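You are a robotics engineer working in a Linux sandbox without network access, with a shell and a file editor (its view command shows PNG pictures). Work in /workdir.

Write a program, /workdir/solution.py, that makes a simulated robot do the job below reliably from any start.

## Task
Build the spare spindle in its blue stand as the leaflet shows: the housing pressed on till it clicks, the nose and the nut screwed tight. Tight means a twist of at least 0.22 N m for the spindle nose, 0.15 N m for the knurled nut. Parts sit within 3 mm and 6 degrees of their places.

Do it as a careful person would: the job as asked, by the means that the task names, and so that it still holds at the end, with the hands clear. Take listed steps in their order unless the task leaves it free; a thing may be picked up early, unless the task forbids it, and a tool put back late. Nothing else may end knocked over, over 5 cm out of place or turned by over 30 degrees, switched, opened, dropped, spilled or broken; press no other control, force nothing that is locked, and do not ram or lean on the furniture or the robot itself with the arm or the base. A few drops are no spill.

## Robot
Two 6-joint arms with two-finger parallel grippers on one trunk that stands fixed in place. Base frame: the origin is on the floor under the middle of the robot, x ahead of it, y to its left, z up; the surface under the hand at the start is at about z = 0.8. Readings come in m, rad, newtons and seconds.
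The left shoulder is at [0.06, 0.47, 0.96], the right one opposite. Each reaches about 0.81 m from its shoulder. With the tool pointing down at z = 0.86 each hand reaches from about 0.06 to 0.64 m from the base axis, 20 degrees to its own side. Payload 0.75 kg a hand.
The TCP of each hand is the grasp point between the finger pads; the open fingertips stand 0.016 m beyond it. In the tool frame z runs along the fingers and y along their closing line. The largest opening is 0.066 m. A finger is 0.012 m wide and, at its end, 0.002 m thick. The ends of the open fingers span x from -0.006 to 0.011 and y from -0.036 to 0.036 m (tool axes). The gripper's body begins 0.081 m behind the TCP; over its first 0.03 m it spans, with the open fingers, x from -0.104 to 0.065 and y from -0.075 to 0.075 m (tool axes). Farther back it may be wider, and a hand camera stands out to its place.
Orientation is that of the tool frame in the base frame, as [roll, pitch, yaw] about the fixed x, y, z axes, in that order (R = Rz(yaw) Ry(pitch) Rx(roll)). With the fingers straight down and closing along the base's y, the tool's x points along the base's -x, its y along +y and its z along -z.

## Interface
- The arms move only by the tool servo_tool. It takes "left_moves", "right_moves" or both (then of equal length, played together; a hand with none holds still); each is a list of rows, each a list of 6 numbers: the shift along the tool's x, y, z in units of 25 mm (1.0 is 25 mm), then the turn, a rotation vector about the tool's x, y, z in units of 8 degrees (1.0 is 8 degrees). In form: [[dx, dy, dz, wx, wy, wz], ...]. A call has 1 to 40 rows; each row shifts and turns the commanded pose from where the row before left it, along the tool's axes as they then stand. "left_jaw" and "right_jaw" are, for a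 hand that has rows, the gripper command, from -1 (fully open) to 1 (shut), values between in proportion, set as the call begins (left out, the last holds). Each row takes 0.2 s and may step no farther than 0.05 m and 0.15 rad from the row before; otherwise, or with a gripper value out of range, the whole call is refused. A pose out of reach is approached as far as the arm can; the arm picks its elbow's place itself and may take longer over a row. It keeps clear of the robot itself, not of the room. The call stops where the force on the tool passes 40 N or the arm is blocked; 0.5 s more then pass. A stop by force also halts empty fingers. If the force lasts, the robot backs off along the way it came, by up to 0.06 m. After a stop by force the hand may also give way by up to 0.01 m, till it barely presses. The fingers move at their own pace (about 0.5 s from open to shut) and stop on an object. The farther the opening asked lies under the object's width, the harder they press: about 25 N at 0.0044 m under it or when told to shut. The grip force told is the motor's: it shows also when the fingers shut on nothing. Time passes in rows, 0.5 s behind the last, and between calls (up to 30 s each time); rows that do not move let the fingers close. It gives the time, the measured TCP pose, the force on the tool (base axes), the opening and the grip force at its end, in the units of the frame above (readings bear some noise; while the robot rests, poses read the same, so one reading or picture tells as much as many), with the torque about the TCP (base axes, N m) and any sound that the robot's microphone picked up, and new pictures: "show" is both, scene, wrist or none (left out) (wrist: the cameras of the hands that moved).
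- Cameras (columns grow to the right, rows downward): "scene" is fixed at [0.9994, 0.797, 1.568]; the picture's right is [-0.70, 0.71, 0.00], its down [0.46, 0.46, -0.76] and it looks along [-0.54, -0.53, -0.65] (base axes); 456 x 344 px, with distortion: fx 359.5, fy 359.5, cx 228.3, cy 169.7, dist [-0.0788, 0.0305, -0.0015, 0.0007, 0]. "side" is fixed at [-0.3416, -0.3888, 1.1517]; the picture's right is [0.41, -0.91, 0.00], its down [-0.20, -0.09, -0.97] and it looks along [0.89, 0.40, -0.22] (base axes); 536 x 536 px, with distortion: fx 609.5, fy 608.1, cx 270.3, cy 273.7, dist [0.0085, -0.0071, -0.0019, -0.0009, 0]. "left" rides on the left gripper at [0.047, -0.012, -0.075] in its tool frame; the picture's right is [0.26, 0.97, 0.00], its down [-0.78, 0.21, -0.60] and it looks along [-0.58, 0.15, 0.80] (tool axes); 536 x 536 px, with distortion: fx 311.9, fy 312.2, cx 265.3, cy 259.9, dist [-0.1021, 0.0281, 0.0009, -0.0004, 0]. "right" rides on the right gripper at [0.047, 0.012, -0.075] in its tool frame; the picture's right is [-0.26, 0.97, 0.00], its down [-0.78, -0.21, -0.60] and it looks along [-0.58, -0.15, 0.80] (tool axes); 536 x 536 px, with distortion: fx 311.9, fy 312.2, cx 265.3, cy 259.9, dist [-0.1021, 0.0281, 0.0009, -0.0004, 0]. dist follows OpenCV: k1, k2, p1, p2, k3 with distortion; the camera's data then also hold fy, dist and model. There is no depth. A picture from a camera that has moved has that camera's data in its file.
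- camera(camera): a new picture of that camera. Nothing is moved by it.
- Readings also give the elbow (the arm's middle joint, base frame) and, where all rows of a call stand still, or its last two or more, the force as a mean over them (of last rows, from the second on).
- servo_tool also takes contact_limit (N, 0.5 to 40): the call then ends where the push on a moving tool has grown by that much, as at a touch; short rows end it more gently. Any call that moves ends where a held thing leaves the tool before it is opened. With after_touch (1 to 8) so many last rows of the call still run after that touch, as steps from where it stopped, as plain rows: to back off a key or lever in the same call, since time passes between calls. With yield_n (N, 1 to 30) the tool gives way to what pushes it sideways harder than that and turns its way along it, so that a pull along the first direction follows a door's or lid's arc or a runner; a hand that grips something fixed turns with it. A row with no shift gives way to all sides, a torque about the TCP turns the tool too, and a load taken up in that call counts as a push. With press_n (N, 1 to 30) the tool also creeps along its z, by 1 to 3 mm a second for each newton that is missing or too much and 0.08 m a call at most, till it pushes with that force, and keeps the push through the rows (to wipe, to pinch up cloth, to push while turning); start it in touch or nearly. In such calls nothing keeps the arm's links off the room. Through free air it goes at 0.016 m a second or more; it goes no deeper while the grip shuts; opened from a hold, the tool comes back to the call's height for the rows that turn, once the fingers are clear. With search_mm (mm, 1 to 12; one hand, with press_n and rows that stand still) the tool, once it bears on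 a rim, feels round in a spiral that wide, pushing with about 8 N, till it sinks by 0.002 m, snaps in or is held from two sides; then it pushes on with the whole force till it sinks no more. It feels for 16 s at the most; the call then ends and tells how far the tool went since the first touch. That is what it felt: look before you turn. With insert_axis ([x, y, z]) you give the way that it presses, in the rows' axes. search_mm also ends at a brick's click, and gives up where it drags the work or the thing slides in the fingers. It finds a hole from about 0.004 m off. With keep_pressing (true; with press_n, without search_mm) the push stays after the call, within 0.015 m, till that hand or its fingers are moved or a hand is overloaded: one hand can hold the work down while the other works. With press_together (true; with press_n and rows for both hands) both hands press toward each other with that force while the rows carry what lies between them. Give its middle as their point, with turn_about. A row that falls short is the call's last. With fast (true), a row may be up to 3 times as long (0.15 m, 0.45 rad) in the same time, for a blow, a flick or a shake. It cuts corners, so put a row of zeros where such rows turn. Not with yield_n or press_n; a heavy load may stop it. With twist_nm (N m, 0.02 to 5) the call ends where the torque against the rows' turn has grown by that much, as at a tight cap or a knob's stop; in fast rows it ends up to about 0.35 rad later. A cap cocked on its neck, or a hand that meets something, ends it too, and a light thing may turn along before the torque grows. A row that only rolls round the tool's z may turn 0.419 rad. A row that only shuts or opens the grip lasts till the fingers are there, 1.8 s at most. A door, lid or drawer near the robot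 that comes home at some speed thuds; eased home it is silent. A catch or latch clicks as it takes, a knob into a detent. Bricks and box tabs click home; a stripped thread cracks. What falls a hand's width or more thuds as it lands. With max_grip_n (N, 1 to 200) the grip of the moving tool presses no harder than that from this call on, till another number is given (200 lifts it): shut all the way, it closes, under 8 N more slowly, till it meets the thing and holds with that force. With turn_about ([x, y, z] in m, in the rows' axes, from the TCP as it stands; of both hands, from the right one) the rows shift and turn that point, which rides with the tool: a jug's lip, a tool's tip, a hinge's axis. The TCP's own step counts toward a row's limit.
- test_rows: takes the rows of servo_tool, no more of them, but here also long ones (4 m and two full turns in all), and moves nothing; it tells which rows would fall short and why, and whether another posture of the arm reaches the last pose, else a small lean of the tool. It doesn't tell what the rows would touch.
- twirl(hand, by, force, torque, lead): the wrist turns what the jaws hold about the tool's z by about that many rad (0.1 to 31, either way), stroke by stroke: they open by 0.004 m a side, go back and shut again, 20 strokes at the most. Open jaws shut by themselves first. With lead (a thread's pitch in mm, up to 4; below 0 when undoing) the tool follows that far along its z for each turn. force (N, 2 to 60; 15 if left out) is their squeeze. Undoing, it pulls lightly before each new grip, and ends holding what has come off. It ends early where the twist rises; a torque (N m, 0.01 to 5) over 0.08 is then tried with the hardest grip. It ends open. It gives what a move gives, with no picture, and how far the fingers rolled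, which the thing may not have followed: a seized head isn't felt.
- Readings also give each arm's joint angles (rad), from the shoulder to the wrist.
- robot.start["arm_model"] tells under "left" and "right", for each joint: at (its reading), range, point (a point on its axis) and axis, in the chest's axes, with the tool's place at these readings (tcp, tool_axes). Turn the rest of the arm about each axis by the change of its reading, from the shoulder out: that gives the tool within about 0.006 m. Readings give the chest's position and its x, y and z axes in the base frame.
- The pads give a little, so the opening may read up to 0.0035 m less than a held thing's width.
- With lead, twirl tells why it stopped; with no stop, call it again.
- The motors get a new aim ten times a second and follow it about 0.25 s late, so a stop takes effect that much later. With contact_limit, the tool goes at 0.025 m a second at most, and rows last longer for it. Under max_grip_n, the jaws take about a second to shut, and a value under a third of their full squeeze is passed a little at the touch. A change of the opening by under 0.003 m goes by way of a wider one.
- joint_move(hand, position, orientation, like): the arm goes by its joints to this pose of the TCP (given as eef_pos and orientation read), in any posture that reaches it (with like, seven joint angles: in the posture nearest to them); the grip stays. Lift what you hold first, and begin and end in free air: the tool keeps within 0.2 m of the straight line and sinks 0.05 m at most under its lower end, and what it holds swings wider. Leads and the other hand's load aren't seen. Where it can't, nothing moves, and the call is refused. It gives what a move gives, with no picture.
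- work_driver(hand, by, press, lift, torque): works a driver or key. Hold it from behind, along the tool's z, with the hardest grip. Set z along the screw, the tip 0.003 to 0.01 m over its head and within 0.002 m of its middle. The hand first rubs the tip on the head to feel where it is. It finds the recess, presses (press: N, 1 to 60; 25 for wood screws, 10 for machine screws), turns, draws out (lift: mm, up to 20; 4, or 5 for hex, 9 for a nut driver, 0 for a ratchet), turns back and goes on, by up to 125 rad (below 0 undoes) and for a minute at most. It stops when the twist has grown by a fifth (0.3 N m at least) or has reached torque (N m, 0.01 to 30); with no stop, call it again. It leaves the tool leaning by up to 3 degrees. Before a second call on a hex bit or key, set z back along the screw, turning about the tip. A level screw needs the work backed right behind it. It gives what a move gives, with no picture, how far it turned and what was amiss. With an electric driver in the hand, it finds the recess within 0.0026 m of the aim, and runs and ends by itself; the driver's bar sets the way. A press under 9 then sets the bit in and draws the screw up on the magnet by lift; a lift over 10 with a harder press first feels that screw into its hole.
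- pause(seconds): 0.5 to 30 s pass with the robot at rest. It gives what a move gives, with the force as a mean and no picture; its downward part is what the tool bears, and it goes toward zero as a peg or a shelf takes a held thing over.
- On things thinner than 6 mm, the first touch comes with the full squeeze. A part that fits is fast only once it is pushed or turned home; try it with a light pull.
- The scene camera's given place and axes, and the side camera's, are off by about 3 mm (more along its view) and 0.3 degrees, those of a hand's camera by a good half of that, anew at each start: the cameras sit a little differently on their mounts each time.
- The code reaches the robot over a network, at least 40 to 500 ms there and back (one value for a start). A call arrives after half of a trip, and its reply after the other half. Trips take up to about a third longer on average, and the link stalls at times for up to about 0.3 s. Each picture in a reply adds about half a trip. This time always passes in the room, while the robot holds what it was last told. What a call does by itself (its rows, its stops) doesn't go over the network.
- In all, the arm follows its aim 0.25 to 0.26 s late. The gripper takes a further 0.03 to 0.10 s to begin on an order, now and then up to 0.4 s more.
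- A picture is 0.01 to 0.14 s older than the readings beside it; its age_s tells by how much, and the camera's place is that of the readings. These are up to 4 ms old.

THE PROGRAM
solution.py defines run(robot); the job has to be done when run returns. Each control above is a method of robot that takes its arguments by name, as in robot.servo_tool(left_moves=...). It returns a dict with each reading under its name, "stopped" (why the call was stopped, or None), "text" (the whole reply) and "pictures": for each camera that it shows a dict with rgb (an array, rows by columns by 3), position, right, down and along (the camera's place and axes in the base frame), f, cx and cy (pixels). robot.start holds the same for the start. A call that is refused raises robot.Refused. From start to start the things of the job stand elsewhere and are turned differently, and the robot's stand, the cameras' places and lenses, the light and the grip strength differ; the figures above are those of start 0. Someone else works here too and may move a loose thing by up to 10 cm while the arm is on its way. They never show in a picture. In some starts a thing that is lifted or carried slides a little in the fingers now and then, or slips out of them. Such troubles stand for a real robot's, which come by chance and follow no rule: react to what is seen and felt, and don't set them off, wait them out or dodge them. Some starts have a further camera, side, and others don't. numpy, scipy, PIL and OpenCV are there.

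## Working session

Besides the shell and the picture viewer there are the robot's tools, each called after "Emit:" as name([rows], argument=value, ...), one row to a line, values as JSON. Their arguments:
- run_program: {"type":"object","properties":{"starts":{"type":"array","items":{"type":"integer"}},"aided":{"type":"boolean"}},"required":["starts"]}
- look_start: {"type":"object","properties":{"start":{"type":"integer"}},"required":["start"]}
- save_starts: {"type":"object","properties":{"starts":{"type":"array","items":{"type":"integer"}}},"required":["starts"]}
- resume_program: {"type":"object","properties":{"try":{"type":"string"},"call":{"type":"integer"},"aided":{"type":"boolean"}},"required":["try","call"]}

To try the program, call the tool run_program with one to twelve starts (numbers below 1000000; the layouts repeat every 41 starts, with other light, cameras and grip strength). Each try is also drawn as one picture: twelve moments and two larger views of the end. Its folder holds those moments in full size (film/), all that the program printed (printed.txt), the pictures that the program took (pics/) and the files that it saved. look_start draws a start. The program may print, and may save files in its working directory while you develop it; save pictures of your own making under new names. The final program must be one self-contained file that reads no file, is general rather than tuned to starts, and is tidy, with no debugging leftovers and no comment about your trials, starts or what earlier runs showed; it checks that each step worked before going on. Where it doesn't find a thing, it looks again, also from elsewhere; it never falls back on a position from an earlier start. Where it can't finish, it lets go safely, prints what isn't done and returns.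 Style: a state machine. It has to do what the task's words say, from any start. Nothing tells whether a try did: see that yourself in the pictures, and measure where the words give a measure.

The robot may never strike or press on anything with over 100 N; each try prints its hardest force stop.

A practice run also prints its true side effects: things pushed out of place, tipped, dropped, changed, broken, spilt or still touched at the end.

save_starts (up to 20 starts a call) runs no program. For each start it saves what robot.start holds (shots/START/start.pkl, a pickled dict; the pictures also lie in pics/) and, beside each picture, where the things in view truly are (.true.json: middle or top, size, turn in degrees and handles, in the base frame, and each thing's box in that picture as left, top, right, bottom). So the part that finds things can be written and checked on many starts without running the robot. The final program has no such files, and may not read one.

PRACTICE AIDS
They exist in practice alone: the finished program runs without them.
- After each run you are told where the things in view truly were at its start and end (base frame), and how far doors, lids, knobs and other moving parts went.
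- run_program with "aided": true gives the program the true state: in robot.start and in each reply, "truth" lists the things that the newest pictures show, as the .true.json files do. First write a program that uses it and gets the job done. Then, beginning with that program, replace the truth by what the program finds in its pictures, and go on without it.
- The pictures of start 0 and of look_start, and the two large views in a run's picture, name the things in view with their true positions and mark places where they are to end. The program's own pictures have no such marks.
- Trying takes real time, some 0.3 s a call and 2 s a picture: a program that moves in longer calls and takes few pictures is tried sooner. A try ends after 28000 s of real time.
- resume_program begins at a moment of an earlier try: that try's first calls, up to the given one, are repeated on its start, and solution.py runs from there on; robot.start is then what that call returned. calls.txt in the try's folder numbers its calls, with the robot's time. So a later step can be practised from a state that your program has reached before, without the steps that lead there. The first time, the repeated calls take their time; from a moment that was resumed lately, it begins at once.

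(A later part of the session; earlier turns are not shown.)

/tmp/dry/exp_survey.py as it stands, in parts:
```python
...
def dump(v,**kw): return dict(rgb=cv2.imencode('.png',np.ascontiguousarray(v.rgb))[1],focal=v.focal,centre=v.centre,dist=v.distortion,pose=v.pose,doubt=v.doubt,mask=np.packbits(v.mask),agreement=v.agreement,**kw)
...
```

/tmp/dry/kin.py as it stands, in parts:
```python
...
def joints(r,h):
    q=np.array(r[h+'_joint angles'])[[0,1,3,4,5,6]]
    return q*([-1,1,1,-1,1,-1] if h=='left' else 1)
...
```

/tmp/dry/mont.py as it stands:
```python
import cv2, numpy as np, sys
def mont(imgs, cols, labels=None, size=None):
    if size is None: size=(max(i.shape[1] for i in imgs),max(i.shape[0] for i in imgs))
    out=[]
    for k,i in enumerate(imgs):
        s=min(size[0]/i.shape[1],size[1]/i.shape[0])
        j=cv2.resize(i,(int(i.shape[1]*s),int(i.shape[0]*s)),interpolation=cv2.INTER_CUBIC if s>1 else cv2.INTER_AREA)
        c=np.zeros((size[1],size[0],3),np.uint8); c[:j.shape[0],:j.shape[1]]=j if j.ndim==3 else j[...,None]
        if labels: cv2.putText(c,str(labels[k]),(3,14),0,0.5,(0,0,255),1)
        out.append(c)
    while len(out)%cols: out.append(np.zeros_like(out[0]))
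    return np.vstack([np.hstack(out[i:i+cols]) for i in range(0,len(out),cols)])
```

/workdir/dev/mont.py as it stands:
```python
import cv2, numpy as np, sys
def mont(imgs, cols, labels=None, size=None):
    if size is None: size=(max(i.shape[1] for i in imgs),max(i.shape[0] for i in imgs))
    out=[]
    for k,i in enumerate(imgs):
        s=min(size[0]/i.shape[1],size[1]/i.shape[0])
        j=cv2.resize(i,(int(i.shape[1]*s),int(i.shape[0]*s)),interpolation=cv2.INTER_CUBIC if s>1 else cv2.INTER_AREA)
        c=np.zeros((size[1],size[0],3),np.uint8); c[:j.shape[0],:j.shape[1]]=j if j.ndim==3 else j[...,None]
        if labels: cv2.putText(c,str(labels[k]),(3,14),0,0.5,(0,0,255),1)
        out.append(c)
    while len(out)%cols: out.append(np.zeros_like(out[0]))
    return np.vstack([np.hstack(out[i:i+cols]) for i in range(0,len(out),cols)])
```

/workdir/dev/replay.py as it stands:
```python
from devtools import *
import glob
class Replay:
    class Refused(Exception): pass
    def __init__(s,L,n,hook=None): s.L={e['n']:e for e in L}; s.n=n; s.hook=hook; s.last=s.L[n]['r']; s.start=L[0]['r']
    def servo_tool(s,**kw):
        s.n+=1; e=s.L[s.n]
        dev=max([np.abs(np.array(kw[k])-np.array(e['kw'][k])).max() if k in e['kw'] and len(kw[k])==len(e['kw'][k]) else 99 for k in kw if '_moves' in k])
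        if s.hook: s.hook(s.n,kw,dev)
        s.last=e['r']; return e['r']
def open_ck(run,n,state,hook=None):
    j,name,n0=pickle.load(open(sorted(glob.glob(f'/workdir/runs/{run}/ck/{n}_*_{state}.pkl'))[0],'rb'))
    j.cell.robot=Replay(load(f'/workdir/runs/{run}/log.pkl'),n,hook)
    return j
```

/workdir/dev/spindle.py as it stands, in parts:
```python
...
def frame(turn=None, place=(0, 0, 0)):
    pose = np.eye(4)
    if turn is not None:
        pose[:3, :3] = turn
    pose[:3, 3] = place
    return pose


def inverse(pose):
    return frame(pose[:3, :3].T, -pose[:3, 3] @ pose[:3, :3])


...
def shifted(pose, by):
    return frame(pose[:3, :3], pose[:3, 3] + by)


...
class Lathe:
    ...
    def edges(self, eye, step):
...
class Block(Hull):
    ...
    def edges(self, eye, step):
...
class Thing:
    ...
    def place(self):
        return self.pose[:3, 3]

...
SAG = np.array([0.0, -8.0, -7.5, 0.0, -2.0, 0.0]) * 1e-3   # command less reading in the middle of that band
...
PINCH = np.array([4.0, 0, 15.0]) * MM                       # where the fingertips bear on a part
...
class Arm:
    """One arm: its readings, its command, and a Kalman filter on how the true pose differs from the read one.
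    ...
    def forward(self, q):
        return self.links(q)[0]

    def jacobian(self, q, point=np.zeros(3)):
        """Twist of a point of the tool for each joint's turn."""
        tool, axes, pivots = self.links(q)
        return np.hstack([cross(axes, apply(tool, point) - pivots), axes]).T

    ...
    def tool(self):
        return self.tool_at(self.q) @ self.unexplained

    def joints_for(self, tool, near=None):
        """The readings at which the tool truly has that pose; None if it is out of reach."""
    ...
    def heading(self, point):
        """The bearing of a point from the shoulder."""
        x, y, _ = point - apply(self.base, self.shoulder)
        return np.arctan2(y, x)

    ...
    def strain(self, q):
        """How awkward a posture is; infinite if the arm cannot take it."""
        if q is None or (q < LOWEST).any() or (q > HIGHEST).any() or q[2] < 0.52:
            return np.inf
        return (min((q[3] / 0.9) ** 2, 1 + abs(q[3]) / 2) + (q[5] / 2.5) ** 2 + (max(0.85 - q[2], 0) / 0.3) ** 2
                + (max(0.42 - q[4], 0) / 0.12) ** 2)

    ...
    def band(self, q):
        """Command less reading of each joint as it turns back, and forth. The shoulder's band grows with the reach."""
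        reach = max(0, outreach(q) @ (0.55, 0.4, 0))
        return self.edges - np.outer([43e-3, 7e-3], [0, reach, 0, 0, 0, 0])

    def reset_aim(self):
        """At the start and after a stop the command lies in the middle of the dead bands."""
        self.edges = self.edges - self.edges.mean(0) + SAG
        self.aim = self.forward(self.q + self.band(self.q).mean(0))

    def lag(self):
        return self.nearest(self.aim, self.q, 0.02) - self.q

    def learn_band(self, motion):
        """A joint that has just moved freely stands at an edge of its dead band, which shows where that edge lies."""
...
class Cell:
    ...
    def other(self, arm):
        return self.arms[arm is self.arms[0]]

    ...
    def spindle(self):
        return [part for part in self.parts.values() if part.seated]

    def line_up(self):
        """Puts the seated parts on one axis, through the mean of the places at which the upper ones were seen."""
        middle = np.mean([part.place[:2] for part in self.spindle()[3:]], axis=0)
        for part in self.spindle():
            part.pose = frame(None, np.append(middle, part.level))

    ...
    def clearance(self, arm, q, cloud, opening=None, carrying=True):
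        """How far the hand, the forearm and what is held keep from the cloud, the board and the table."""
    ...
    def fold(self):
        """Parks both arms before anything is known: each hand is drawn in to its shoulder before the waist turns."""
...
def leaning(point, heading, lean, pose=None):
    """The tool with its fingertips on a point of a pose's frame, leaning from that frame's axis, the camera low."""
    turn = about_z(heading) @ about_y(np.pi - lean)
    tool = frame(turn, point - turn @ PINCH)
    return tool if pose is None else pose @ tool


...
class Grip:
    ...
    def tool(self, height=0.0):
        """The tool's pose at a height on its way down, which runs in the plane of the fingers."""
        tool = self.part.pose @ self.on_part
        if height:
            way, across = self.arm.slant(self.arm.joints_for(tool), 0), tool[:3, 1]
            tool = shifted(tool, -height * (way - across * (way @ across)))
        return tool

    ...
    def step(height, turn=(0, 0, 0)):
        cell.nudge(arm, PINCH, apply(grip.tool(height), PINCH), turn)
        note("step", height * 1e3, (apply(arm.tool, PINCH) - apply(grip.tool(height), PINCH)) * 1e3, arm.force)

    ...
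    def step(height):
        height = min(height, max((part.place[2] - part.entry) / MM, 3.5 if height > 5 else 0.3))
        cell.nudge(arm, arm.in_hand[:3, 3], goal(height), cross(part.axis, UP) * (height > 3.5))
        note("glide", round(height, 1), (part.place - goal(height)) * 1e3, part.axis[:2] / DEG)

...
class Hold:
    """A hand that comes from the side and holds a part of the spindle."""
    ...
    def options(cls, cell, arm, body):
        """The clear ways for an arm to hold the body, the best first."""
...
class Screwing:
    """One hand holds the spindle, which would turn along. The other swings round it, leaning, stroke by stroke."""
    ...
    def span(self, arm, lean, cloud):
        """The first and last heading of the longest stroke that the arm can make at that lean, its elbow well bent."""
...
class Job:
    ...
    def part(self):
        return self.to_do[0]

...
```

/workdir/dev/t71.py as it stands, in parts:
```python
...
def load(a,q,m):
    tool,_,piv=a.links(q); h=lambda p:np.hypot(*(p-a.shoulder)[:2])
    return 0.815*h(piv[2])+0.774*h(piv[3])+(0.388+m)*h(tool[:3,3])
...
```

```bash
cd /workdir/dev; nproc; cat > t82.py <<'EOF'
from replay import *
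run=sys.argv[1]; ev=[]
LB,RA=Arm.learn_band,Arm.reset_aim
def who():
    fr=sys._getframe(2); n=[]
    while fr and (fr.f_code.co_name!='step' or 'state' not in fr.f_locals): n.append(fr.f_code.co_name); fr=fr.f_back
    return n
def lb(s,m): ev.append(('learn',s.side,R.n,s.q.copy(),s.aim.copy(),m.copy(),who(),s.held.name if s.held else None)); LB(s,m)
def ra(s): RA(s); ev.append(('reset',s.side,R.n,s.q.copy(),s.aim.copy(),None,who(),None))
L=load(f'/workdir/runs/{run}/log.pkl'); devs=[]
R=Replay(L,0,lambda n,kw,dev:devs.append(dev))
Arm.learn_band,Arm.reset_aim=lb,ra
spindle.print=lambda *a:0
j=Job(R); st=State.WAKE
try:
    while st is not State.DONE and (not devs or max(devs)<0.5): st=j.step(st)
except Exception as e: print(repr(e))
print(run,R.n,len(L),max(devs))
pickle.dump(ev,open(f'/tmp/ev_{run}.pkl','wb'))
EOF
ls ../runs | grep 053_ | timeout 560 xargs -P 4 -n1 python t82.py
```

```text
2
053_start141 582 583 0.0
053_start148 703 704 0.0
053_start145 629 630 0.0
053_start140 660 661 0.0
053_start153 631 632 0.0
```

```bash
cd /workdir/dev; cat > t83.py <<'EOF'
from devtools import *
import glob
L0=load('/workdir/runs/053_start140/log.pkl',False)[0]['r']
def cat(e,prev):
    w=e[6]
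    if 'regrip' in w: return 'regrip1' if 'regrip' not in prev[6] and 'stroke' not in prev[6] else 'regrip'
    if 'drive' in w: return 'travel' if 'travel' in w else 'comedown'
    if 'nudge' in w or 'lower' in w[:1]: return 'nudge'
    return 'slide'
def evaluate(fold):
    out=collections.defaultdict(list)
    for f in sorted(glob.glob('/tmp/ev_053*.pkl')):
        ev=pickle.load(open(f,'rb'))
        for side in('left','right'):
            a=Arm(side,L0); D=frame(); prev=None
            for e in ev:
                if e[1]!=side: continue
                a.q=e[3]
                if e[0]=='reset':
                    a.reset_aim(); D=a.aim@inverse(e[4]); continue
                a.aim=D@e[4]; m=e[5]; low,high=a.band(a.q); lag=a.lag()
                err=lag-np.where(m>4e-3,high,np.where(m<-4e-3,low,np.clip(lag,low,high)))
                c=cat(e,prev or e); out[c].append(np.linalg.norm((a.jacobian(a.q,PINCH)@err)[:3])*1e3); prev=e
                a.learn_band(m); s=fold(e,a)
                if s:
                    shift=s*(a.edges.mean(0)-SAG); a.aim=a.forward(a.q+a.lag()-shift); a.edges=a.edges-shift; D=a.aim@inverse(e[4])
    return ' | '.join(f'{k} {np.mean(v):.2f}/{np.percentile(v,95):.1f}/{np.max(v):.0f}' for k,v in sorted(out.items()))
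if __name__=='__main__':
    for name,f in dict(none=lambda e,a:0,all=lambda e,a:1,p3=lambda e,a:0.3,p1=lambda e,a:0.1,travel=lambda e,a:'travel' in e[6],parked=lambda e,a:'park' in e[6],trav5=lambda e,a:0.5*('travel' in e[6])).items(): print(f'{name:7}',evaluate(f))
EOF
python t83.py
```

```text
none    comedown 3.28/7.8/15 | nudge 1.31/3.0/29 | regrip 1.48/2.8/19 | regrip1 2.96/6.3/8 | slide 3.80/10.1/23 | travel 4.49/11.6/28
all     comedown 2.20/4.6/15 | nudge 1.26/2.9/22 | regrip 1.41/2.8/18 | regrip1 2.12/3.1/3 | slide 3.29/9.3/22 | travel 2.38/4.5/29
p3      comedown 2.26/4.8/15 | nudge 1.26/2.9/22 | regrip 1.41/2.7/18 | regrip1 2.01/3.1/3 | slide 3.33/9.3/22 | travel 2.58/5.1/29
p1      comedown 2.48/5.1/15 | nudge 1.26/2.9/22 | regrip 1.42/2.7/18 | regrip1 2.22/3.0/3 | slide 3.32/9.2/22 | travel 2.88/6.2/28
travel  comedown 2.45/5.0/15 | nudge 1.26/2.9/22 | regrip 1.41/2.8/18 | regrip1 2.24/3.1/3 | slide 3.36/9.8/23 | travel 3.06/6.3/29
parked  comedown 2.68/5.8/19 | nudge 1.27/2.9/23 | regrip 1.41/2.7/18 | regrip1 2.55/4.8/6 | slide 3.39/9.6/23 | travel 3.63/9.3/29
trav5   comedown 2.41/4.7/15 | nudge 1.26/2.9/22 | regrip 1.41/2.7/18 | regrip1 2.32/3.9/5 | slide 3.37/9.3/23 | travel 3.06/6.3/28
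```

```bash
cd /workdir/dev; cat > t84.py <<'EOF'
from devtools import *
import glob
L0=load('/workdir/runs/053_start140/log.pkl',False)[0]['r']
out=collections.defaultdict(list)
for f in sorted(glob.glob('/tmp/ev_053*.pkl')):
    ev=pickle.load(open(f,'rb'))
    for side in('left','right'):
        a=Arm(side,L0); D=frame(); prev=None
        for e in ev:
            if e[1]!=side: continue
            a.q=e[3]
            if e[0]=='reset':
                a.reset_aim(); D=a.aim@inverse(e[4]); prev='reset'; continue
            a.aim=D@e[4]; m=e[5]; low,high=a.band(a.q); lag=a.lag()
            err=lag-np.where(m>4e-3,high,np.where(m<-4e-3,low,np.clip(lag,low,high)))
            c='<'.join(n for n in e[6] if n not in('follow',) and n[0]!='<')[:50] if prev!='reset' else 'after reset'
            out[c].append(np.r_[(a.jacobian(a.q,PINCH)@err)[:3],err]*1e3); prev=e
            if abs(out[c][-1][2])>11: print(f[-12:],e[2],side,c,e[7],out[c][-1].round(),(m*1e3).round(),a.q)
            a.learn_band(m); shift=(a.edges.mean(0)-SAG); a.aim=a.forward(a.q+a.lag()-shift); a.edges=a.edges-shift; D=a.aim@inverse(e[4])
for k,v in sorted(out.items()):
    v=np.array(v)
    if len(v)>5: print(f'{k:50} {len(v):4} z {v[:,2].mean():5.1f} {v[:,2].std():4.1f}  joints',v[:,3:].mean(0).round(0),v[:,3:].std(0).round(0))
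EOF
python t84.py
```

```text
start140.pkl 156 left slide<rise<lift motor housing [  3.  -3.  15.   0. -20.  -6.  -3.  -7.  -0.] [  0.   0.  -8.  25.  17. -26.] [-0.86  0.53  1.51 -0.76  0.51  1.45]
start140.pkl 608 left lower<insert knurled nut [  4.   1.  14.   6. -11. -13.  -6.  -7.  16.] [-11.  32. -32.  15.  72. -33.] [-0.72  0.45  1.29 -0.01  0.5  -0.07]
start140.pkl 639 left swing<regrip<stroke<turn<screw None [  7.   1.  17.   9. -29.  16.  15. -37. -17.] [ -60.  154. -273.  105.  315. -241.] [-0.92  0.75  0.81  0.64  1.17 -1.11]
start140.pkl 643 left slide<draw_back<free_hands<recover None [ -6.  -1. -12.  -6.  14.   0. -15.  22.  14.] [ -0. -14.   0.   1.   4.  -2.] [-0.97  0.67  0.82  0.67  1.21 -1.17]
start140.pkl 432 right after reset None [  0.   0.  22.   7. -27.  -8. -21.  20.  28.] [ 0. -1. 27.  3.  0. -1.] [ 0.94  0.52  1.42 -1.21  0.4   1.24]
start140.pkl 437 right drive<travel<take<click None [  4.  -0.  15.  -3. -16.  -7.  -2.  10. -12.] [  -1.   37.    0. -146.    4.   -9.] [ 1.01  0.85  1.25 -1.67  0.67  1.88]
start140.pkl 525 right after reset long trimming burr [ -2.  -4.  28.   7. -47.  13. -37. -16.  46.] [  0.  -3. -78. -31. 170.   0.] [ 0.78  0.63  0.78  0.1   0.85 -0.28]
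start140.pkl 526 right drive<come_down<align long trimming burr [ -4.   3.  14.   6. -18.  -1.   1.  -7.  11.] [   2.   13.   42.  -36. -102.   31.] [ 0.78  0.66  0.83  0.07  0.75 -0.25]
start140.pkl 622 right nudge<take<screw None [  0.  -0.  22.  -0. -29.  -8.  -6.  -1.   5.] [  8.   7. -67. -37. -11. 104.] [ 0.55  1.07  0.69  1.61  1.11 -1.8 ]
start140.pkl 625 right nudge<enter_gap<take<screw None [ -2.   1. -16.   3.  19.  10.   2.   0.  -5.] [ -4.  -9.  45.   9.   4. -31.] [ 0.55  1.06  0.72  1.61  1.11 -1.83]
start148.pkl 141 left slide<rise<lift motor housing [  3.  -2.  13.   0. -16.  -9.   2.   2.  -4.] [  0.   0.  -3.  17.  20. -19.] [-0.46  0.52  1.51 -0.54  0.51  0.84]
start148.pkl 164 left slide<rise<lift motor housing [  3.  -1.  13.   0. -19.  -2.   2.  -7. -10.] [  0.   0.  -8.  24.  21. -21.] [-0.51  0.51  1.54 -0.46  0.45  0.71]
start153.pkl 411 right after reset None [  3.   2.  16.   2. -21. -12. -10.  -4.  19.] [ 1. -7. 18.  0.  9.  0.] [ 0.97  0.27  1.48 -0.11  0.97  0.07]
after reset                                          33 z   4.3  6.7  joints [ 1. -8.  3. -4. -4.  9.] [ 4. 10. 10. 12.  8. 14.]
drive<come_down<align                                59 z   0.8  2.4  joints [ 1. -1. -0. -0. -1.  1.] [2. 4. 6. 5. 6. 7.]
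drive<come_down<take<grip                            59 z   0.4  1.4  joints [-0. -1.  0.  1.  0. -2.] [1. 3. 5. 6. 4. 7.]
drive<go_to_vantage<align                            59 z   0.5  1.9  joints [-0. -0. -0.  1. -0. -0.] [3. 4. 6. 7. 5. 6.]
drive<go_to_vantage<check                            20 z  -1.1  2.7  joints [ 1.  4. -3. -4.  1.  4.] [4. 6. 8. 8. 7. 8.]
drive<go_to_vantage<look_around<inspect              30 z  -0.1  2.1  joints [-0.  0.  0. -1.  1. -0.] [ 3.  5.  5.  6.  7. 10.]
drive<go_to_vantage<sweep<survey                     60 z   0.4  1.5  joints [-0. -1. -0. -0.  0.  0.] [3. 4. 6. 4. 5. 6.]
drive<travel<come_down<align                         57 z   1.8  1.9  joints [-0. -2. -1.  0. -3. -1.] [4. 5. 8. 8. 7. 6.]
drive<travel<come_down<take<grip                     59 z  -0.1  1.6  joints [ 0.  1.  0. -2.  2.  2.] [2. 4. 5. 7. 5. 8.]
drive<travel<park<align                               6 z  -1.1  1.7  joints [-0.  3.  2. -2. -3.  0.] [7. 4. 2. 7. 3. 6.]
drive<travel<park<click                               6 z  -0.8  1.1  joints [ 3.  4. -0.  1. -2.  5.] [17.  3.  5. 13.  9. 19.]
drive<travel<park<finish                              8 z  -0.7  1.4  joints [ 1.  2.  0. -0. -1. -1.] [14.  6.  6. 14.  4. 20.]
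drive<travel<park<grip                               44 z  -0.6  1.4  joints [ 1.  1.  0. -1.  1.  1.] [10.  4.  5.  9.  5. 14.]
drive<travel<park<look_around<inspect                12 z  -0.7  1.1  joints [ 7.  1.  1. -7.  0.  7.] [ 9.  5.  5.  7.  5. 12.]
drive<travel<park<take<click                          6 z  -1.1  1.0  joints [ 2.  3.  2. -3. -4.  2.] [18.  5.  6. 17.  7. 22.]
drive<travel<park<take<screw                         10 z  -0.9  0.9  joints [ 0.  1.  2. -0.  0. -1.] [6. 4. 5. 7. 5. 8.]
drive<travel<reach<screw                             10 z  -0.2  2.5  joints [-1.  2. -3.  2.  2. -2.] [3. 5. 8. 4. 5. 3.]
drive<travel<take<click                               6 z   3.6  5.4  joints [-1. -3.  0.  4.  4. -4.] [3. 7. 5. 8. 3. 5.]
drive<travel<take<screw                              10 z   0.9  1.4  joints [ 1. -1.  3.  0.  4. -0.] [2. 5. 5. 7. 5. 4.]
let_go<release                                       51 z  -1.4  3.5  joints [ 0.  3. -2. -2.  3.  3.] [1. 6. 5. 5. 6. 6.]
lower<insert                                        375 z  -0.0  1.5  joints [ 0.  0. -0. -0.  0.  0.] [1. 2. 5. 4. 5. 5.]
nudge<put_down<set_down                               9 z  -0.1  0.8  joints [ 0.  1. -1. -0.  1.  2.] [1. 3. 5. 4. 7. 6.]
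nudge<step<glide_in<align                           291 z  -0.0  1.4  joints [-0. -0.  0.  0. -0. -0.] [1. 2. 5. 4. 4. 4.]
nudge<step<take<grip                                236 z  -0.0  0.8  joints [-0. -0.  0.  0.  0. -0.] [2. 2. 3. 4. 3. 5.]
nudge<take<click                                     12 z  -0.0  0.6  joints [-0.  1. -2.  0. -0.  0.] [1. 2. 3. 3. 2. 3.]
nudge<take<screw                                     20 z   1.0  4.9  joints [ 0. -1. -0. -0. -0. -0.] [1. 7. 3. 3. 2. 3.]
slide<draw_back<leave<click                           6 z   1.2  2.2  joints [-0. -3.  2. -8.  1.  8.] [ 2.  3.  8.  7.  3. 11.]
slide<draw_back<leave<screw                           9 z   4.1  1.4  joints [-0. -6. -4. -1. -2.  2.] [2. 3. 3. 6. 5. 6.]
slide<reach<screw                                    20 z   0.6  1.6  joints [-0. -2.  1. -0.  0.  0.] [1. 4. 5. 2. 4. 2.]
slide<rise<lift                                      59 z   2.0  4.2  joints [ 0. -3.  0. -1. -1.  1.] [0. 7. 6. 6. 6. 8.]
slide<take<click                                      6 z   0.4  1.1  joints [ 1. -2.  3. -0.  0. -1.] [2. 1. 3. 2. 2. 4.]
slide<take<screw                                     10 z   0.5  0.8  joints [-0. -1.  3.  1.  4. -2.] [2. 2. 4. 5. 3. 4.]
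swing<regrip<stroke<turn<screw                      139 z   0.2  1.6  joints [-0.  0. -1.  1.  1. -1.] [ 2.  6. 12.  6.  9.  6.]
```

```bash
cd /workdir/dev; cat > t85.py <<'EOF'
from replay import *
def show(run,n):
    j,name,n0=pickle.load(open(sorted(glob.glob(f'/workdir/runs/{run}/ck/{n}_*_SCREW.pkl'))[0],'rb'))
    cell=j.cell; cell.line_up(); part=j.part
    s=Screwing.__new__(Screwing); s.cell,s.part,s.thread=cell,part,THREADS[part.name]; s.opening=min(part.width+16*MM,FULL_OPENING); s.point=np.append(part.place[:2],part.seat+part.grip+2*MM)
    print(run,n)
    for arm in cell.arms:
        h=cell.other(arm); body=cell.parts[s.thread.body]; cloud=cell.cloud(h,[body],arm.parked)
        for away in range(-30,61,15):
            row=[]
            for lean in range(70,101,10):
                o=Hold(cell,h,body,away*DEG,lean*DEG)
                if o.strain<9: row.append(f'{lean}: st{o.strain:.1f} el{o.joints[0][2]:.2f} cl{min(cell.clearance(h,q,cloud,o.opening) for q in o.joints)*1e3:.0f}')
            if row: print(' ',h.side,away,' | '.join(row))
        for hold in Hold.options(cell,h,body)[:6]:
            cloud=cell.cloud(arm,[part],hold.joints[0])
            print('   turn',arm.side,hold.tool[:3,2].round(2),[round(-np.diff(s.span(arm,l*DEG,cloud))[0]/DEG) for l in (17,24,31,38,46,54)])
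if __name__=='__main__':
    for a in sys.argv[1:]: show(*a.split(':'))
EOF
python t85.py 053_start140:615 053_start140:649 051_start126:633 053_start148:548 051_start147:541
```

```text
053_start140 615
  right -30 70: st2.1 el1.05 cl9 | 80: st2.5 el1.14 cl10 | 90: st2.8 el1.18 cl10 | 100: st3.0 el1.17 cl11
  right -15 70: st2.5 el1.23 cl9 | 80: st3.0 el1.32 cl10 | 90: st3.4 el1.36 cl10 | 100: st3.5 el1.35 cl11
  right 15 70: st2.4 el1.21 cl9 | 80: st3.1 el1.30 cl10 | 90: st3.4 el1.34 cl10 | 100: st3.6 el1.33 cl11
  right 30 70: st2.2 el1.01 cl9 | 80: st2.6 el1.10 cl10 | 90: st2.9 el1.14 cl10 | 100: st3.1 el1.13 cl11
  right 45 70: st2.9 el0.56 cl9 | 80: st2.5 el0.70 cl10 | 90: st2.6 el0.75 cl10 | 100: st2.8 el0.74 cl11
   turn left [-0.03  1.    0.  ] [0, 0, 30, 75, 90, 105]
   turn left [-0.03  0.98  0.17] [0, 0, 30, 75, 90, 105]
   turn left [0.23 0.97 0.  ] [0, 0, 30, 75, 82, 90]
   turn left [-0.03  0.98 -0.17] [0, 0, 30, 75, 90, 82]
   turn left [0.23 0.96 0.17] [0, 0, 30, 75, 90, 105]
   turn left [0.47 0.88 0.  ] [0, 0, 30, 60, 68, 75]
  left -30 70: st2.3 el1.45 cl9 | 80: st2.7 el1.52 cl10 | 90: st3.0 el1.55 cl10 | 100: st3.2 el1.55 cl11
  left -15 70: st3.2 el1.60 cl9 | 80: st3.2 el1.67 cl10 | 90: st3.5 el1.70 cl10 | 100: st3.6 el1.69 cl11
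  left 15 70: st3.1 el1.59 cl9 | 80: st3.3 el1.67 cl10 | 90: st3.5 el1.70 cl10 | 100: st3.6 el1.69 cl11
  left 30 70: st2.4 el1.45 cl9 | 80: st2.8 el1.52 cl10 | 90: st3.0 el1.55 cl10 | 100: st3.2 el1.54 cl11
  left 45 70: st2.2 el1.21 cl9 | 80: st2.5 el1.27 cl8 | 90: st2.7 el1.30 cl-3 | 100: st2.8 el1.30 cl0
  left 60 70: st2.1 el0.81 cl9 | 80: st2.3 el0.88 cl4 | 90: st2.4 el0.91 cl-8 | 100: st2.6 el0.91 cl-15
   turn right [-0.2  -0.96 -0.17] [0, 0, 0, 0, 0, 0]
   turn right [ 0.31 -0.95  0.  ] [0, 0, 0, 0, 0, 0]
   turn right [ 0.05 -0.98 -0.17] [0, 0, 0, 0, 0, 0]
   turn right [-0.19 -0.92 -0.34] [0, 0, 0, 0, 0, 0]
   turn right [ 0.31 -0.94  0.17] [0, 0, 0, 0, 0, 22]
   turn right [ 0.55 -0.84  0.  ] [0, 0, 0, 0, 0, 0]
053_start140 649
  right -30 70: st2.1 el1.05 cl9 | 80: st2.5 el1.15 cl10 | 90: st2.8 el1.19 cl10 | 100: st3.0 el1.18 cl11
  right -15 70: st2.5 el1.23 cl9 | 80: st3.0 el1.33 cl10 | 90: st3.4 el1.36 cl10 | 100: st3.5 el1.35 cl11
  right 15 70: st2.4 el1.22 cl9 | 80: st3.0 el1.31 cl10 | 90: st3.4 el1.35 cl10 | 100: st3.6 el1.34 cl11
  right 30 70: st2.1 el1.02 cl9 | 80: st2.6 el1.11 cl10 | 90: st2.9 el1.15 cl10 | 100: st3.1 el1.14 cl11
  right 45 70: st2.8 el0.57 cl9 | 80: st2.4 el0.71 cl10 | 90: st2.5 el0.76 cl10 | 100: st2.7 el0.75 cl11
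   turn left [-0.03  1.    0.  ] [0, 0, 0, 0, 0, 0]
   turn left [-0.03  0.98  0.17] [0, 0, 0, 0, 0, 0]
   turn left [0.23 0.97 0.  ] [0, 0, 0, 0, 0, 0]
   turn left [-0.03  0.98 -0.17] [0, 0, 0, 0, 0, 0]
   turn left [0.23 0.96 0.17] [0, 0, 0, 0, 0, 0]
   turn left [0.47 0.88 0.  ] [0, 0, 22, 0, 0, 0]
  left -30 70: st2.3 el1.46 cl9 | 80: st2.7 el1.53 cl10 | 90: st3.0 el1.56 cl10 | 100: st3.2 el1.55 cl11
  left -15 70: st3.2 el1.60 cl9 | 80: st3.2 el1.67 cl10 | 90: st3.5 el1.71 cl10 | 100: st3.6 el1.70 cl11
  left 15 70: st3.1 el1.60 cl9 | 80: st3.3 el1.67 cl10 | 90: st3.5 el1.71 cl10 | 100: st3.7 el1.70 cl11
  left 30 70: st2.4 el1.46 cl9 | 80: st2.8 el1.53 cl10 | 90: st3.0 el1.56 cl10 | 100: st3.2 el1.55 cl11
  left 45 70: st2.2 el1.22 cl9 | 80: st2.5 el1.28 cl9 | 90: st2.7 el1.31 cl-4 | 100: st2.9 el1.30 cl-0
  left 60 70: st2.1 el0.83 cl9 | 80: st2.3 el0.89 cl4 | 90: st2.4 el0.92 cl-6 | 100: st2.6 el0.92 cl-15
   turn right [-0.2  -0.96 -0.17] [0, 0, 0, 0, 0, 0]
   turn right [ 0.31 -0.95  0.  ] [0, 0, 0, 0, 0, 0]
   turn right [ 0.05 -0.98 -0.17] [0, 0, 0, 0, 0, 0]
   turn right [-0.19 -0.92 -0.34] [0, 0, 0, 0, 0, 0]
   turn right [ 0.31 -0.94  0.17] [0, 0, 0, 0, 0, 0]
   turn right [ 0.55 -0.84  0.  ] [0, 0, 0, 0, 0, 0]
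051_start126 633
  right -30 70: st2.2 el1.06 cl9 | 80: st2.6 el1.15 cl10 | 90: st2.9 el1.18 cl10 | 100: st3.1 el1.17 cl11
  right -15 70: st2.8 el1.24 cl9 | 80: st3.1 el1.33 cl10 | 90: st3.4 el1.37 cl10 | 100: st3.6 el1.36 cl11
  right 15 70: st3.2 el1.25 cl9 | 80: st3.0 el1.34 cl10 | 90: st3.4 el1.38 cl10 | 100: st3.5 el1.37 cl11
  right 30 70: st2.1 el1.07 cl9 | 80: st2.5 el1.16 cl10 | 90: st2.8 el1.20 cl10 | 100: st3.0 el1.19 cl11
  right 45 70: st2.2 el0.69 cl9 | 80: st2.2 el0.80 cl10 | 90: st2.4 el0.85 cl10 | 100: st2.6 el0.84 cl11
   turn left [-0.02  1.    0.  ] [0, 0, 0, 0, 0, 0]
   turn left [-0.02  0.98  0.17] [0, 0, 22, 37, 0, 0]
   turn left [0.24 0.97 0.  ] [0, 0, 15, 37, 0, 0]
   turn left [-0.02  0.98 -0.17] [0, 0, 0, 0, 0, 0]
   turn left [0.24 0.96 0.17] [0, 0, 30, 52, 0, 0]
   turn left [0.48 0.88 0.  ] [0, 0, 30, 37, 0, 0]
  left -30 70: st2.4 el1.45 cl9 | 80: st2.8 el1.52 cl10 | 90: st3.0 el1.55 cl10 | 100: st3.2 el1.54 cl11
  left -15 70: st3.2 el1.59 cl9 | 80: st3.3 el1.66 cl10 | 90: st3.5 el1.69 cl10 | 100: st3.7 el1.68 cl11
  left 15 70: st2.9 el1.58 cl9 | 80: st3.2 el1.65 cl10 | 90: st3.5 el1.68 cl10 | 100: st3.6 el1.67 cl11
  left 30 70: st2.4 el1.43 cl9 | 80: st2.7 el1.50 cl10 | 90: st3.0 el1.53 cl10 | 100: st3.2 el1.52 cl11
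  left 45 70: st2.2 el1.18 cl9 | 80: st2.4 el1.25 cl6 | 90: st2.6 el1.27 cl-5 | 100: st2.8 el1.27 cl-1
  left 60 70: st2.1 el0.77 cl9 | 80: st2.2 el0.84 cl4 | 90: st2.4 el0.87 cl-10 | 100: st2.5 el0.87 cl-16
   turn right [-0.21 -0.96 -0.17] [0, 0, 0, 0, 0, 0]
   turn right [ 0.3  -0.95  0.  ] [0, 0, 0, 0, 7, 0]
   turn right [ 0.04 -0.98 -0.17] [0, 0, 0, 0, 0, 0]
   turn right [-0.2  -0.92 -0.34] [0, 0, 0, 0, 0, 0]
   turn right [ 0.3  -0.94  0.17] [0, 0, 0, 0, 15, 30]
   turn right [ 0.54 -0.84  0.  ] [0, 0, 0, 0, 15, 0]
053_start148 548
  right -30 70: st2.3 el1.31 cl9 | 80: st2.6 el1.38 cl10 | 90: st2.9 el1.42 cl10 | 100: st3.1 el1.41 cl11
  right -15 70: st2.8 el1.46 cl9 | 80: st3.1 el1.54 cl10 | 90: st3.4 el1.57 cl10 | 100: st3.6 el1.57 cl11
  right 15 70: st2.9 el1.46 cl9 | 80: st3.2 el1.54 cl10 | 90: st3.5 el1.58 cl10 | 100: st3.6 el1.57 cl11
  right 30 70: st2.3 el1.31 cl9 | 80: st2.7 el1.38 cl10 | 90: st3.0 el1.42 cl10 | 100: st3.2 el1.41 cl11
  right 45 70: st2.2 el1.03 cl7 | 80: st2.4 el1.11 cl8 | 90: st2.6 el1.14 cl10 | 100: st2.8 el1.13 cl11
  right 60 80: st3.0 el0.58 cl10 | 90: st2.9 el0.63 cl10
   turn left [-0.07  1.    0.  ] [0, 0, 0, 0, 0, 0]
   turn left [-0.07  0.98  0.17] [0, 23, 0, 0, 0, 0]
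   turn left [0.19 0.98 0.  ] [0, 0, 0, 0, 0, 0]
   turn left [-0.07  0.98 -0.17] [0, 0, 0, 0, 0, 0]
   turn left [0.18 0.97 0.17] [0, 0, 0, 0, 0, 0]
   turn left [0.43 0.9  0.  ] [0, 0, 0, 0, 0, 0]
  left -30 70: st2.4 el1.61 cl9 | 80: st2.8 el1.67 cl10 | 90: st3.0 el1.70 cl10 | 100: st3.2 el1.69 cl11
  left -15 70: st2.8 el1.74 cl9 | 80: st3.3 el1.81 cl10 | 90: st3.5 el1.84 cl10 | 100: st3.6 el1.83 cl11
  left 15 70: st2.9 el1.75 cl9 | 80: st3.3 el1.82 cl10 | 90: st3.6 el1.85 cl10
  left 30 70: st2.5 el1.61 cl9 | 80: st2.8 el1.68 cl10 | 90: st3.1 el1.71 cl10 | 100: st3.3 el1.70 cl11
  left 45 70: st2.3 el1.40 cl9 | 80: st2.5 el1.45 cl0 | 90: st2.7 el1.48 cl-5 | 100: st2.9 el1.48 cl-1
  left 60 70: st2.2 el1.08 cl9 | 80: st2.3 el1.13 cl1 | 90: st2.5 el1.15 cl-15 | 100: st2.6 el1.15 cl-14
   turn right [ 0.27 -0.96  0.  ] [0, 0, 0, 0, 0, 0]
   turn right [-0.23 -0.91 -0.34] [0, 0, 0, 0, 0, 0]
   turn right [ 0.27 -0.95  0.17] [0, 0, 0, 30, 52, 0]
   turn right [ 0.51 -0.86  0.  ] [0, 0, 0, 22, 37, 0]
   turn right [ 0.27 -0.95 -0.17] [0, 0, 0, 0, 0, 0]
   turn right [ 0.01 -0.94 -0.34] [0, 0, 0, 0, 0, 0]
051_start147 541
  right -30 70: st2.3 el1.26 cl9 | 80: st2.6 el1.34 cl10 | 90: st2.9 el1.37 cl10 | 100: st3.1 el1.36 cl11
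  right -15 70: st2.6 el1.43 cl9 | 80: st3.1 el1.51 cl10 | 90: st3.4 el1.55 cl10 | 100: st3.6 el1.54 cl11
  right 15 70: st3.6 el1.46 cl9 | 80: st3.2 el1.54 cl10 | 90: st3.5 el1.57 cl10 | 100: st3.7 el1.56 cl11
  right 30 70: st2.3 el1.31 cl9 | 80: st2.7 el1.39 cl10 | 90: st3.0 el1.42 cl10 | 100: st3.2 el1.42 cl11
  right 45 70: st2.1 el1.05 cl6 | 80: st2.4 el1.13 cl9 | 90: st2.6 el1.16 cl10 | 100: st2.8 el1.15 cl11
   turn left [-0.05  1.    0.  ] [0, 0, 0, 0, 0, 0]
   turn left [-0.05  0.98  0.17] [0, 45, 52, 52, 0, 0]
   turn left [0.21 0.98 0.  ] [0, 22, 0, 0, 0, 0]
   turn left [-0.05  0.98 -0.17] [0, 0, 0, 0, 0, 0]
   turn left [0.21 0.96 0.17] [0, 45, 68, 68, 0, 0]
   turn left [0.46 0.89 0.  ] [0, 37, 30, 30, 0, 0]
  left -30 70: st2.4 el1.60 cl9 | 80: st2.8 el1.66 cl10 | 90: st3.0 el1.69 cl10 | 100: st3.2 el1.68 cl11
  left -15 70: st2.8 el1.75 cl9 | 80: st3.2 el1.81 cl10 | 90: st3.5 el1.85 cl10 | 100: st3.6 el1.84 cl11
  left 15 70: st3.7 el1.78 cl9 | 80: st3.4 el1.85 cl10 | 90: st3.6 el1.88 cl10 | 100: st3.7 el1.88 cl11
  left 30 70: st2.5 el1.67 cl9 | 80: st2.9 el1.73 cl10 | 90: st3.1 el1.76 cl10 | 100: st3.3 el1.76 cl11
  left 45 70: st2.3 el1.47 cl9 | 80: st2.5 el1.53 cl8 | 90: st2.8 el1.56 cl-5 | 100: st2.9 el1.55 cl-1
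  left 60 70: st2.2 el1.19 cl9 | 80: st2.3 el1.24 cl3 | 90: st2.5 el1.26 cl-7 | 100: st2.6 el1.26 cl-15
   turn right [-0.2  -0.96 -0.17] [0, 0, 0, 0, 0, 0]
   turn right [ 0.31 -0.95  0.  ] [0, 0, 0, 0, 30, 0]
   turn right [ 0.06 -0.98 -0.17] [0, 0, 0, 0, 0, 0]
   turn right [-0.19 -0.92 -0.34] [0, 0, 0, 0, 0, 0]
   turn right [ 0.31 -0.94  0.17] [0, 0, 0, 0, 52, 37]
   turn right [ 0.55 -0.84  0.  ] [0, 0, 0, 0, 37, 0]
```

```bash
cd /workdir/dev; cat > t86.py <<'EOF'
from replay import *
def show(run,n,side,away,hl):
    j,name,n0=pickle.load(open(sorted(glob.glob(f'/workdir/runs/{run}/ck/{n}_*_SCREW.pkl'))[0],'rb'))
    cell=j.cell; cell.line_up(); part=j.part; arm=cell.arms[side=='r']; h=cell.other(arm)
    point=np.append(part.place[:2],part.seat+part.grip+2*MM)
    hold=Hold(cell,h,cell.parts[THREADS[part.name].body],float(away)*DEG,float(hl)*DEG)
    print(run,n,'holder opening',h.opening)
    for op,dz in((h.opening,0),(0.0144,0),(0.0144,-0.004)):
        h.opening=op; q0=h.joints_for(shifted(hold.tool,UP*dz)); cloud=cell.cloud(arm,[part],q0); mid=arm.heading(point)
        print(' op',op,'dz',dz)
        for lean in(17,24,31,38,46):
            o=[]
            for k in range(-9,10):
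                q=arm.joints_for(leaning(point,mid+k*STROKE_STEP,lean*DEG))
                o.append('  x' if arm.strain(q)>3.5 else '  e' if q[2]<WELL_BENT else '%3.0f'%(cell.clearance(arm,q,cloud,part.width+16*MM)*1e3))
            print('  ',lean,*o)
for a in sys.argv[1:]: show(*a.split(':'))
EOF
python t86.py 053_start140:649:l:45:90 053_start140:615:l:45:90 053_start148:548:l:45:90 051_start147:541:l:45:90 053_start141:503:r:45:80
```

```text
053_start140 649 holder opening 0.0284
 op 0.0284 dz 0
   17   x   x   x   x   x   x   x   x   x   x   x   x   x   x   x   x   x   x   x
   24   x   x   x   x   x   x   x   x   x   x   x   x   x   x   x   x   x   x   x
   31   x   x   x   x   x   e   5   5   4   2   1   2   4   e   x   x   x   x   x
   38   x   x   x   e   7   5   5   4   4   2   1   2   4   3   4   e   x   x   x
   46   x   x   e   8   6   5   5   4   3   1   1   2   3   3   3   5   e   x   x
 op 0.0144 dz 0
   17   x   x   x   x   x   x   x   x   x   x   x   x   x   x   x   x   x   x   x
   24   x   x   x   x   x   x   x   x   x   x   x   x   x   x   x   x   x   x   x
   31   x   x   x   x   x   e   7   5   4   2   3   2   1   e   x   x   x   x   x
   38   x   x   x   e   9   8   7   5   3   2   3   2   1   1   2   e   x   x   x
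   46   x   x   e  10   9   7   6   4   2   2   2   1   1   1   1   1   e   x   x
 op 0.0144 dz -0.004
   17   x   x   x   x   x   x   x   x   x   x   x   x   x   x   x   x   x   x   x
   24   x   x   x   x   x   x   x   x   x   x   x   x   x   x   x   x   x   x   x
   31   x   x   x   x   x   e  10   9   7   6   7   6   5   e   x   x   x   x   x
   38   x   x   x   e  11  10  10   8   6   6   6   5   5   5   5   e   x   x   x
   46   x   x   e  12  11  11   9   7   6   6   5   5   5   5   4   5   e   x   x
053_start140 615 holder opening 0.066
 op 0.066 dz 0
   17   x   x   x   x   x   x   x   x   x   x   x   x   x   x   x   x   x   x   x
   24   x   x   x   x   x   x   x   x   x   x   x   x   x   x   x   x   x   x   x
   31   x   x   x   x   x   e   e  11  11  11  11  12   e   e   x   x   x   x   x
   38   x   x   x   e  12  10  10  10  11  10  10  11  10  12  13   e   x   x   x
   46   x   x   e  12  11  10  10   9  10   8   8  10   8  11  10  11   e   x   x
 op 0.0144 dz 0
   17   x   x   x   x   x   x   x   x   x   x   x   x   x   x   x   x   x   x   x
   24   x   x   x   x   x   x   x   x   x   x   x   x   x   x   x   x   x   x   x
   31   x   x   x   x   x   e   e   5   4   2   3   2   e   e   x   x   x   x   x
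   38   x   x   x   e   9   8   7   5   3   2   3   2   1   1   2   e   x   x   x
   46   x   x   e  10   9   7   6   4   2   2   2   1   1   1   1   1   e   x   x
 op 0.0144 dz -0.004
   17   x   x   x   x   x   x   x   x   x   x   x   x   x   x   x   x   x   x   x
   24   x   x   x   x   x   x   x   x   x   x   x   x   x   x   x   x   x   x   x
   31   x   x   x   x   x   e   e   9   7   6   7   6   e   e   x   x   x   x   x
   38   x   x   x   e  11  10  10   8   6   6   6   5   5   5   5   e   x   x   x
   46   x   x   e  12  11  11   9   7   6   6   5   5   5   5   4   5   e   x   x
053_start148 548 holder opening 0.023
 op 0.023 dz 0
   17   x   x   x   x   x   x   x   x   x   x   x   x   x   x   x   x   x   x   x
   24   x   x   x   x   e   e   7   5   4   3   3   2   2   e   e   x   x   x   x
   31   x   x   x   8   8   7   6   5   4   3   3   1   2   3   3   4   x   x   x
   38   x   e   6   8   8   6   5   5   3   3   2   1   1   3   3   3   6   x   x
   46   x   5   5   7   7   5   5   4   3   2   2   1   1   3   2   2   4   5   x
 op 0.0144 dz 0
   17   x   x   x   x   x   x   x   x   x   x   x   x   x   x   x   x   x   x   x
   24   x   x   x   x   e   e   7   6   5   4   3   3   2   e   e   x   x   x   x
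   31   x   x   x  10  10   9   8   6   5   3   2   3   2   1   2   2   x   x   x
   38   x   e   9  10  10   9   8   6   4   3   2   3   1   1   2   2   3   x   x
   46   x   7   8   9   9   8   7   6   4   2   2   2   1   1   2   1   2   3   x
 op 0.0144 dz -0.004
   17   x   x   x   x   x   x   x   x   x   x   x   x   x   x   x   x   x   x   x
   24   x   x   x   x   e   e  11  10   9   8   6   7   6   e   e   x   x   x   x
   31   x   x   x  13  13  12  11  10   8   7   6   7   5   5   5   6   x   x   x
   38   x   e  11  12  12  11  10   9   8   6   6   6   5   5   5   5   6   x   x
   46   x  11  11  11  11  11  11   9   7   6   6   5   5   5   4   4   6   6   x
051_start147 541 holder opening 0.0372
 op 0.0372 dz 0
   17   x   x   x   x   x   x   x   x   x   x   x   x   x   x   x   x   x   x   x
   24   x   x   x   x   x   x   6   5   5   4   4   4   7   x   x   x   x   x   x
   31   x   x   x   8   7   6   5   5   5   3   3   4   6   6   8   9   x   x   x
   38   x   x   7   8   6   5   4   5   4   3   3   4   6   4   7   7   7   x   x
   46   x   5   6   8   6   5   4   4   4   3   2   4   5   3   5   5   7   2   x
 op 0.0144 dz 0
   17   x   x   x   x   x   x   x   x   x   x   x   x   x   x   x   x   x   x   x
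   24   x   x   x   x   x   x   7   6   4   3   3   3   2   x   x   x   x   x   x
   31   x   x   x  11  10   8   7   6   4   3   3   2   1   2   2   2   x   x   x
   38   x   x   9  10   9   8   7   5   4   2   2   2   1   1   2   2   4   x   x
   46   x   8   9  10   9   8   7   5   3   2   2   1   1   1   2   1   3   2   x
 op 0.0144 dz -0.004
   17   x   x   x   x   x   x   x   x   x   x   x   x   x   x   x   x   x   x   x
   24   x   x   x   x   x   x  10   9   8   7   7   7   5   x   x   x   x   x   x
   31   x   x   x  13  12  11  10   9   7   6   7   6   5   5   5   6   x   x   x
   38   x   x  12  13  12  11  10   8   7   6   6   5   5   5   5   5   7   x   x
   46   x  11  11  12  11  11  10   8   6   6   6   5   5   5   4   5   6   2   x
053_start141 503 holder opening 0.0658
 op 0.0658 dz 0
   17   e -11  -8  -6  -4  -2   5  12  12  12  13  12  13  13  13  13  12  13   e
   24 -16 -11  -8  -5  -1   7  11  11  11  11  13  12  12  13  13  13  12  12  12
   31 -16 -11  -6  -0   9  10  10  10  10  11  12  12  11  13  13  12  12  12  11
   38 -13  -7   1   9   9   8   9   9   9  10  11  11  11  13  13  11  11  11  11
   46  -2   4   5   6   8   6   8   8   8  10  10  11  11  12  13  11  11  10  10
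 op 0.0144 dz 0
   17   e -11  -8  -6  -4  -2   1   1   3   4   4   5   7   8   8   7   6   4   e
   24 -16 -11  -8  -5  -1   1   2   2   3   4   5   5   8   9   9   8   6   5   5
   31 -16 -11  -6  -1   0   1   2   3   3   4   5   6   8   9  10   8   7   6   4
   38 -13  -7  -0  -1   0   1   1   2   3   3   5   7   8  10  10   9   7   5   4
   46  -2   1  -1  -1   0   1   1   2   2   2   4   6   8   9  10   9   7   5   3
 op 0.0144 dz -0.004
   17   e -10  -7  -4  -2   1   4   4   5   7   7   8   9  12  12  10   8   7   e
   24 -13 -10  -6  -2   2   4   4   5   6   7   8   9  10  12  13  10   9   8   7
   31 -12  -8  -3   2   2   3   4   5   6   7   8   9  11  13  13  12  10   8   7
   38 -10  -4   2   1   2   3   4   5   6   6   8  10  11  12  13  12  10   9   7
   46  -5   3   2   1   1   3   4   4   5   6   7   9  11  12  13  11  10   8   6
```

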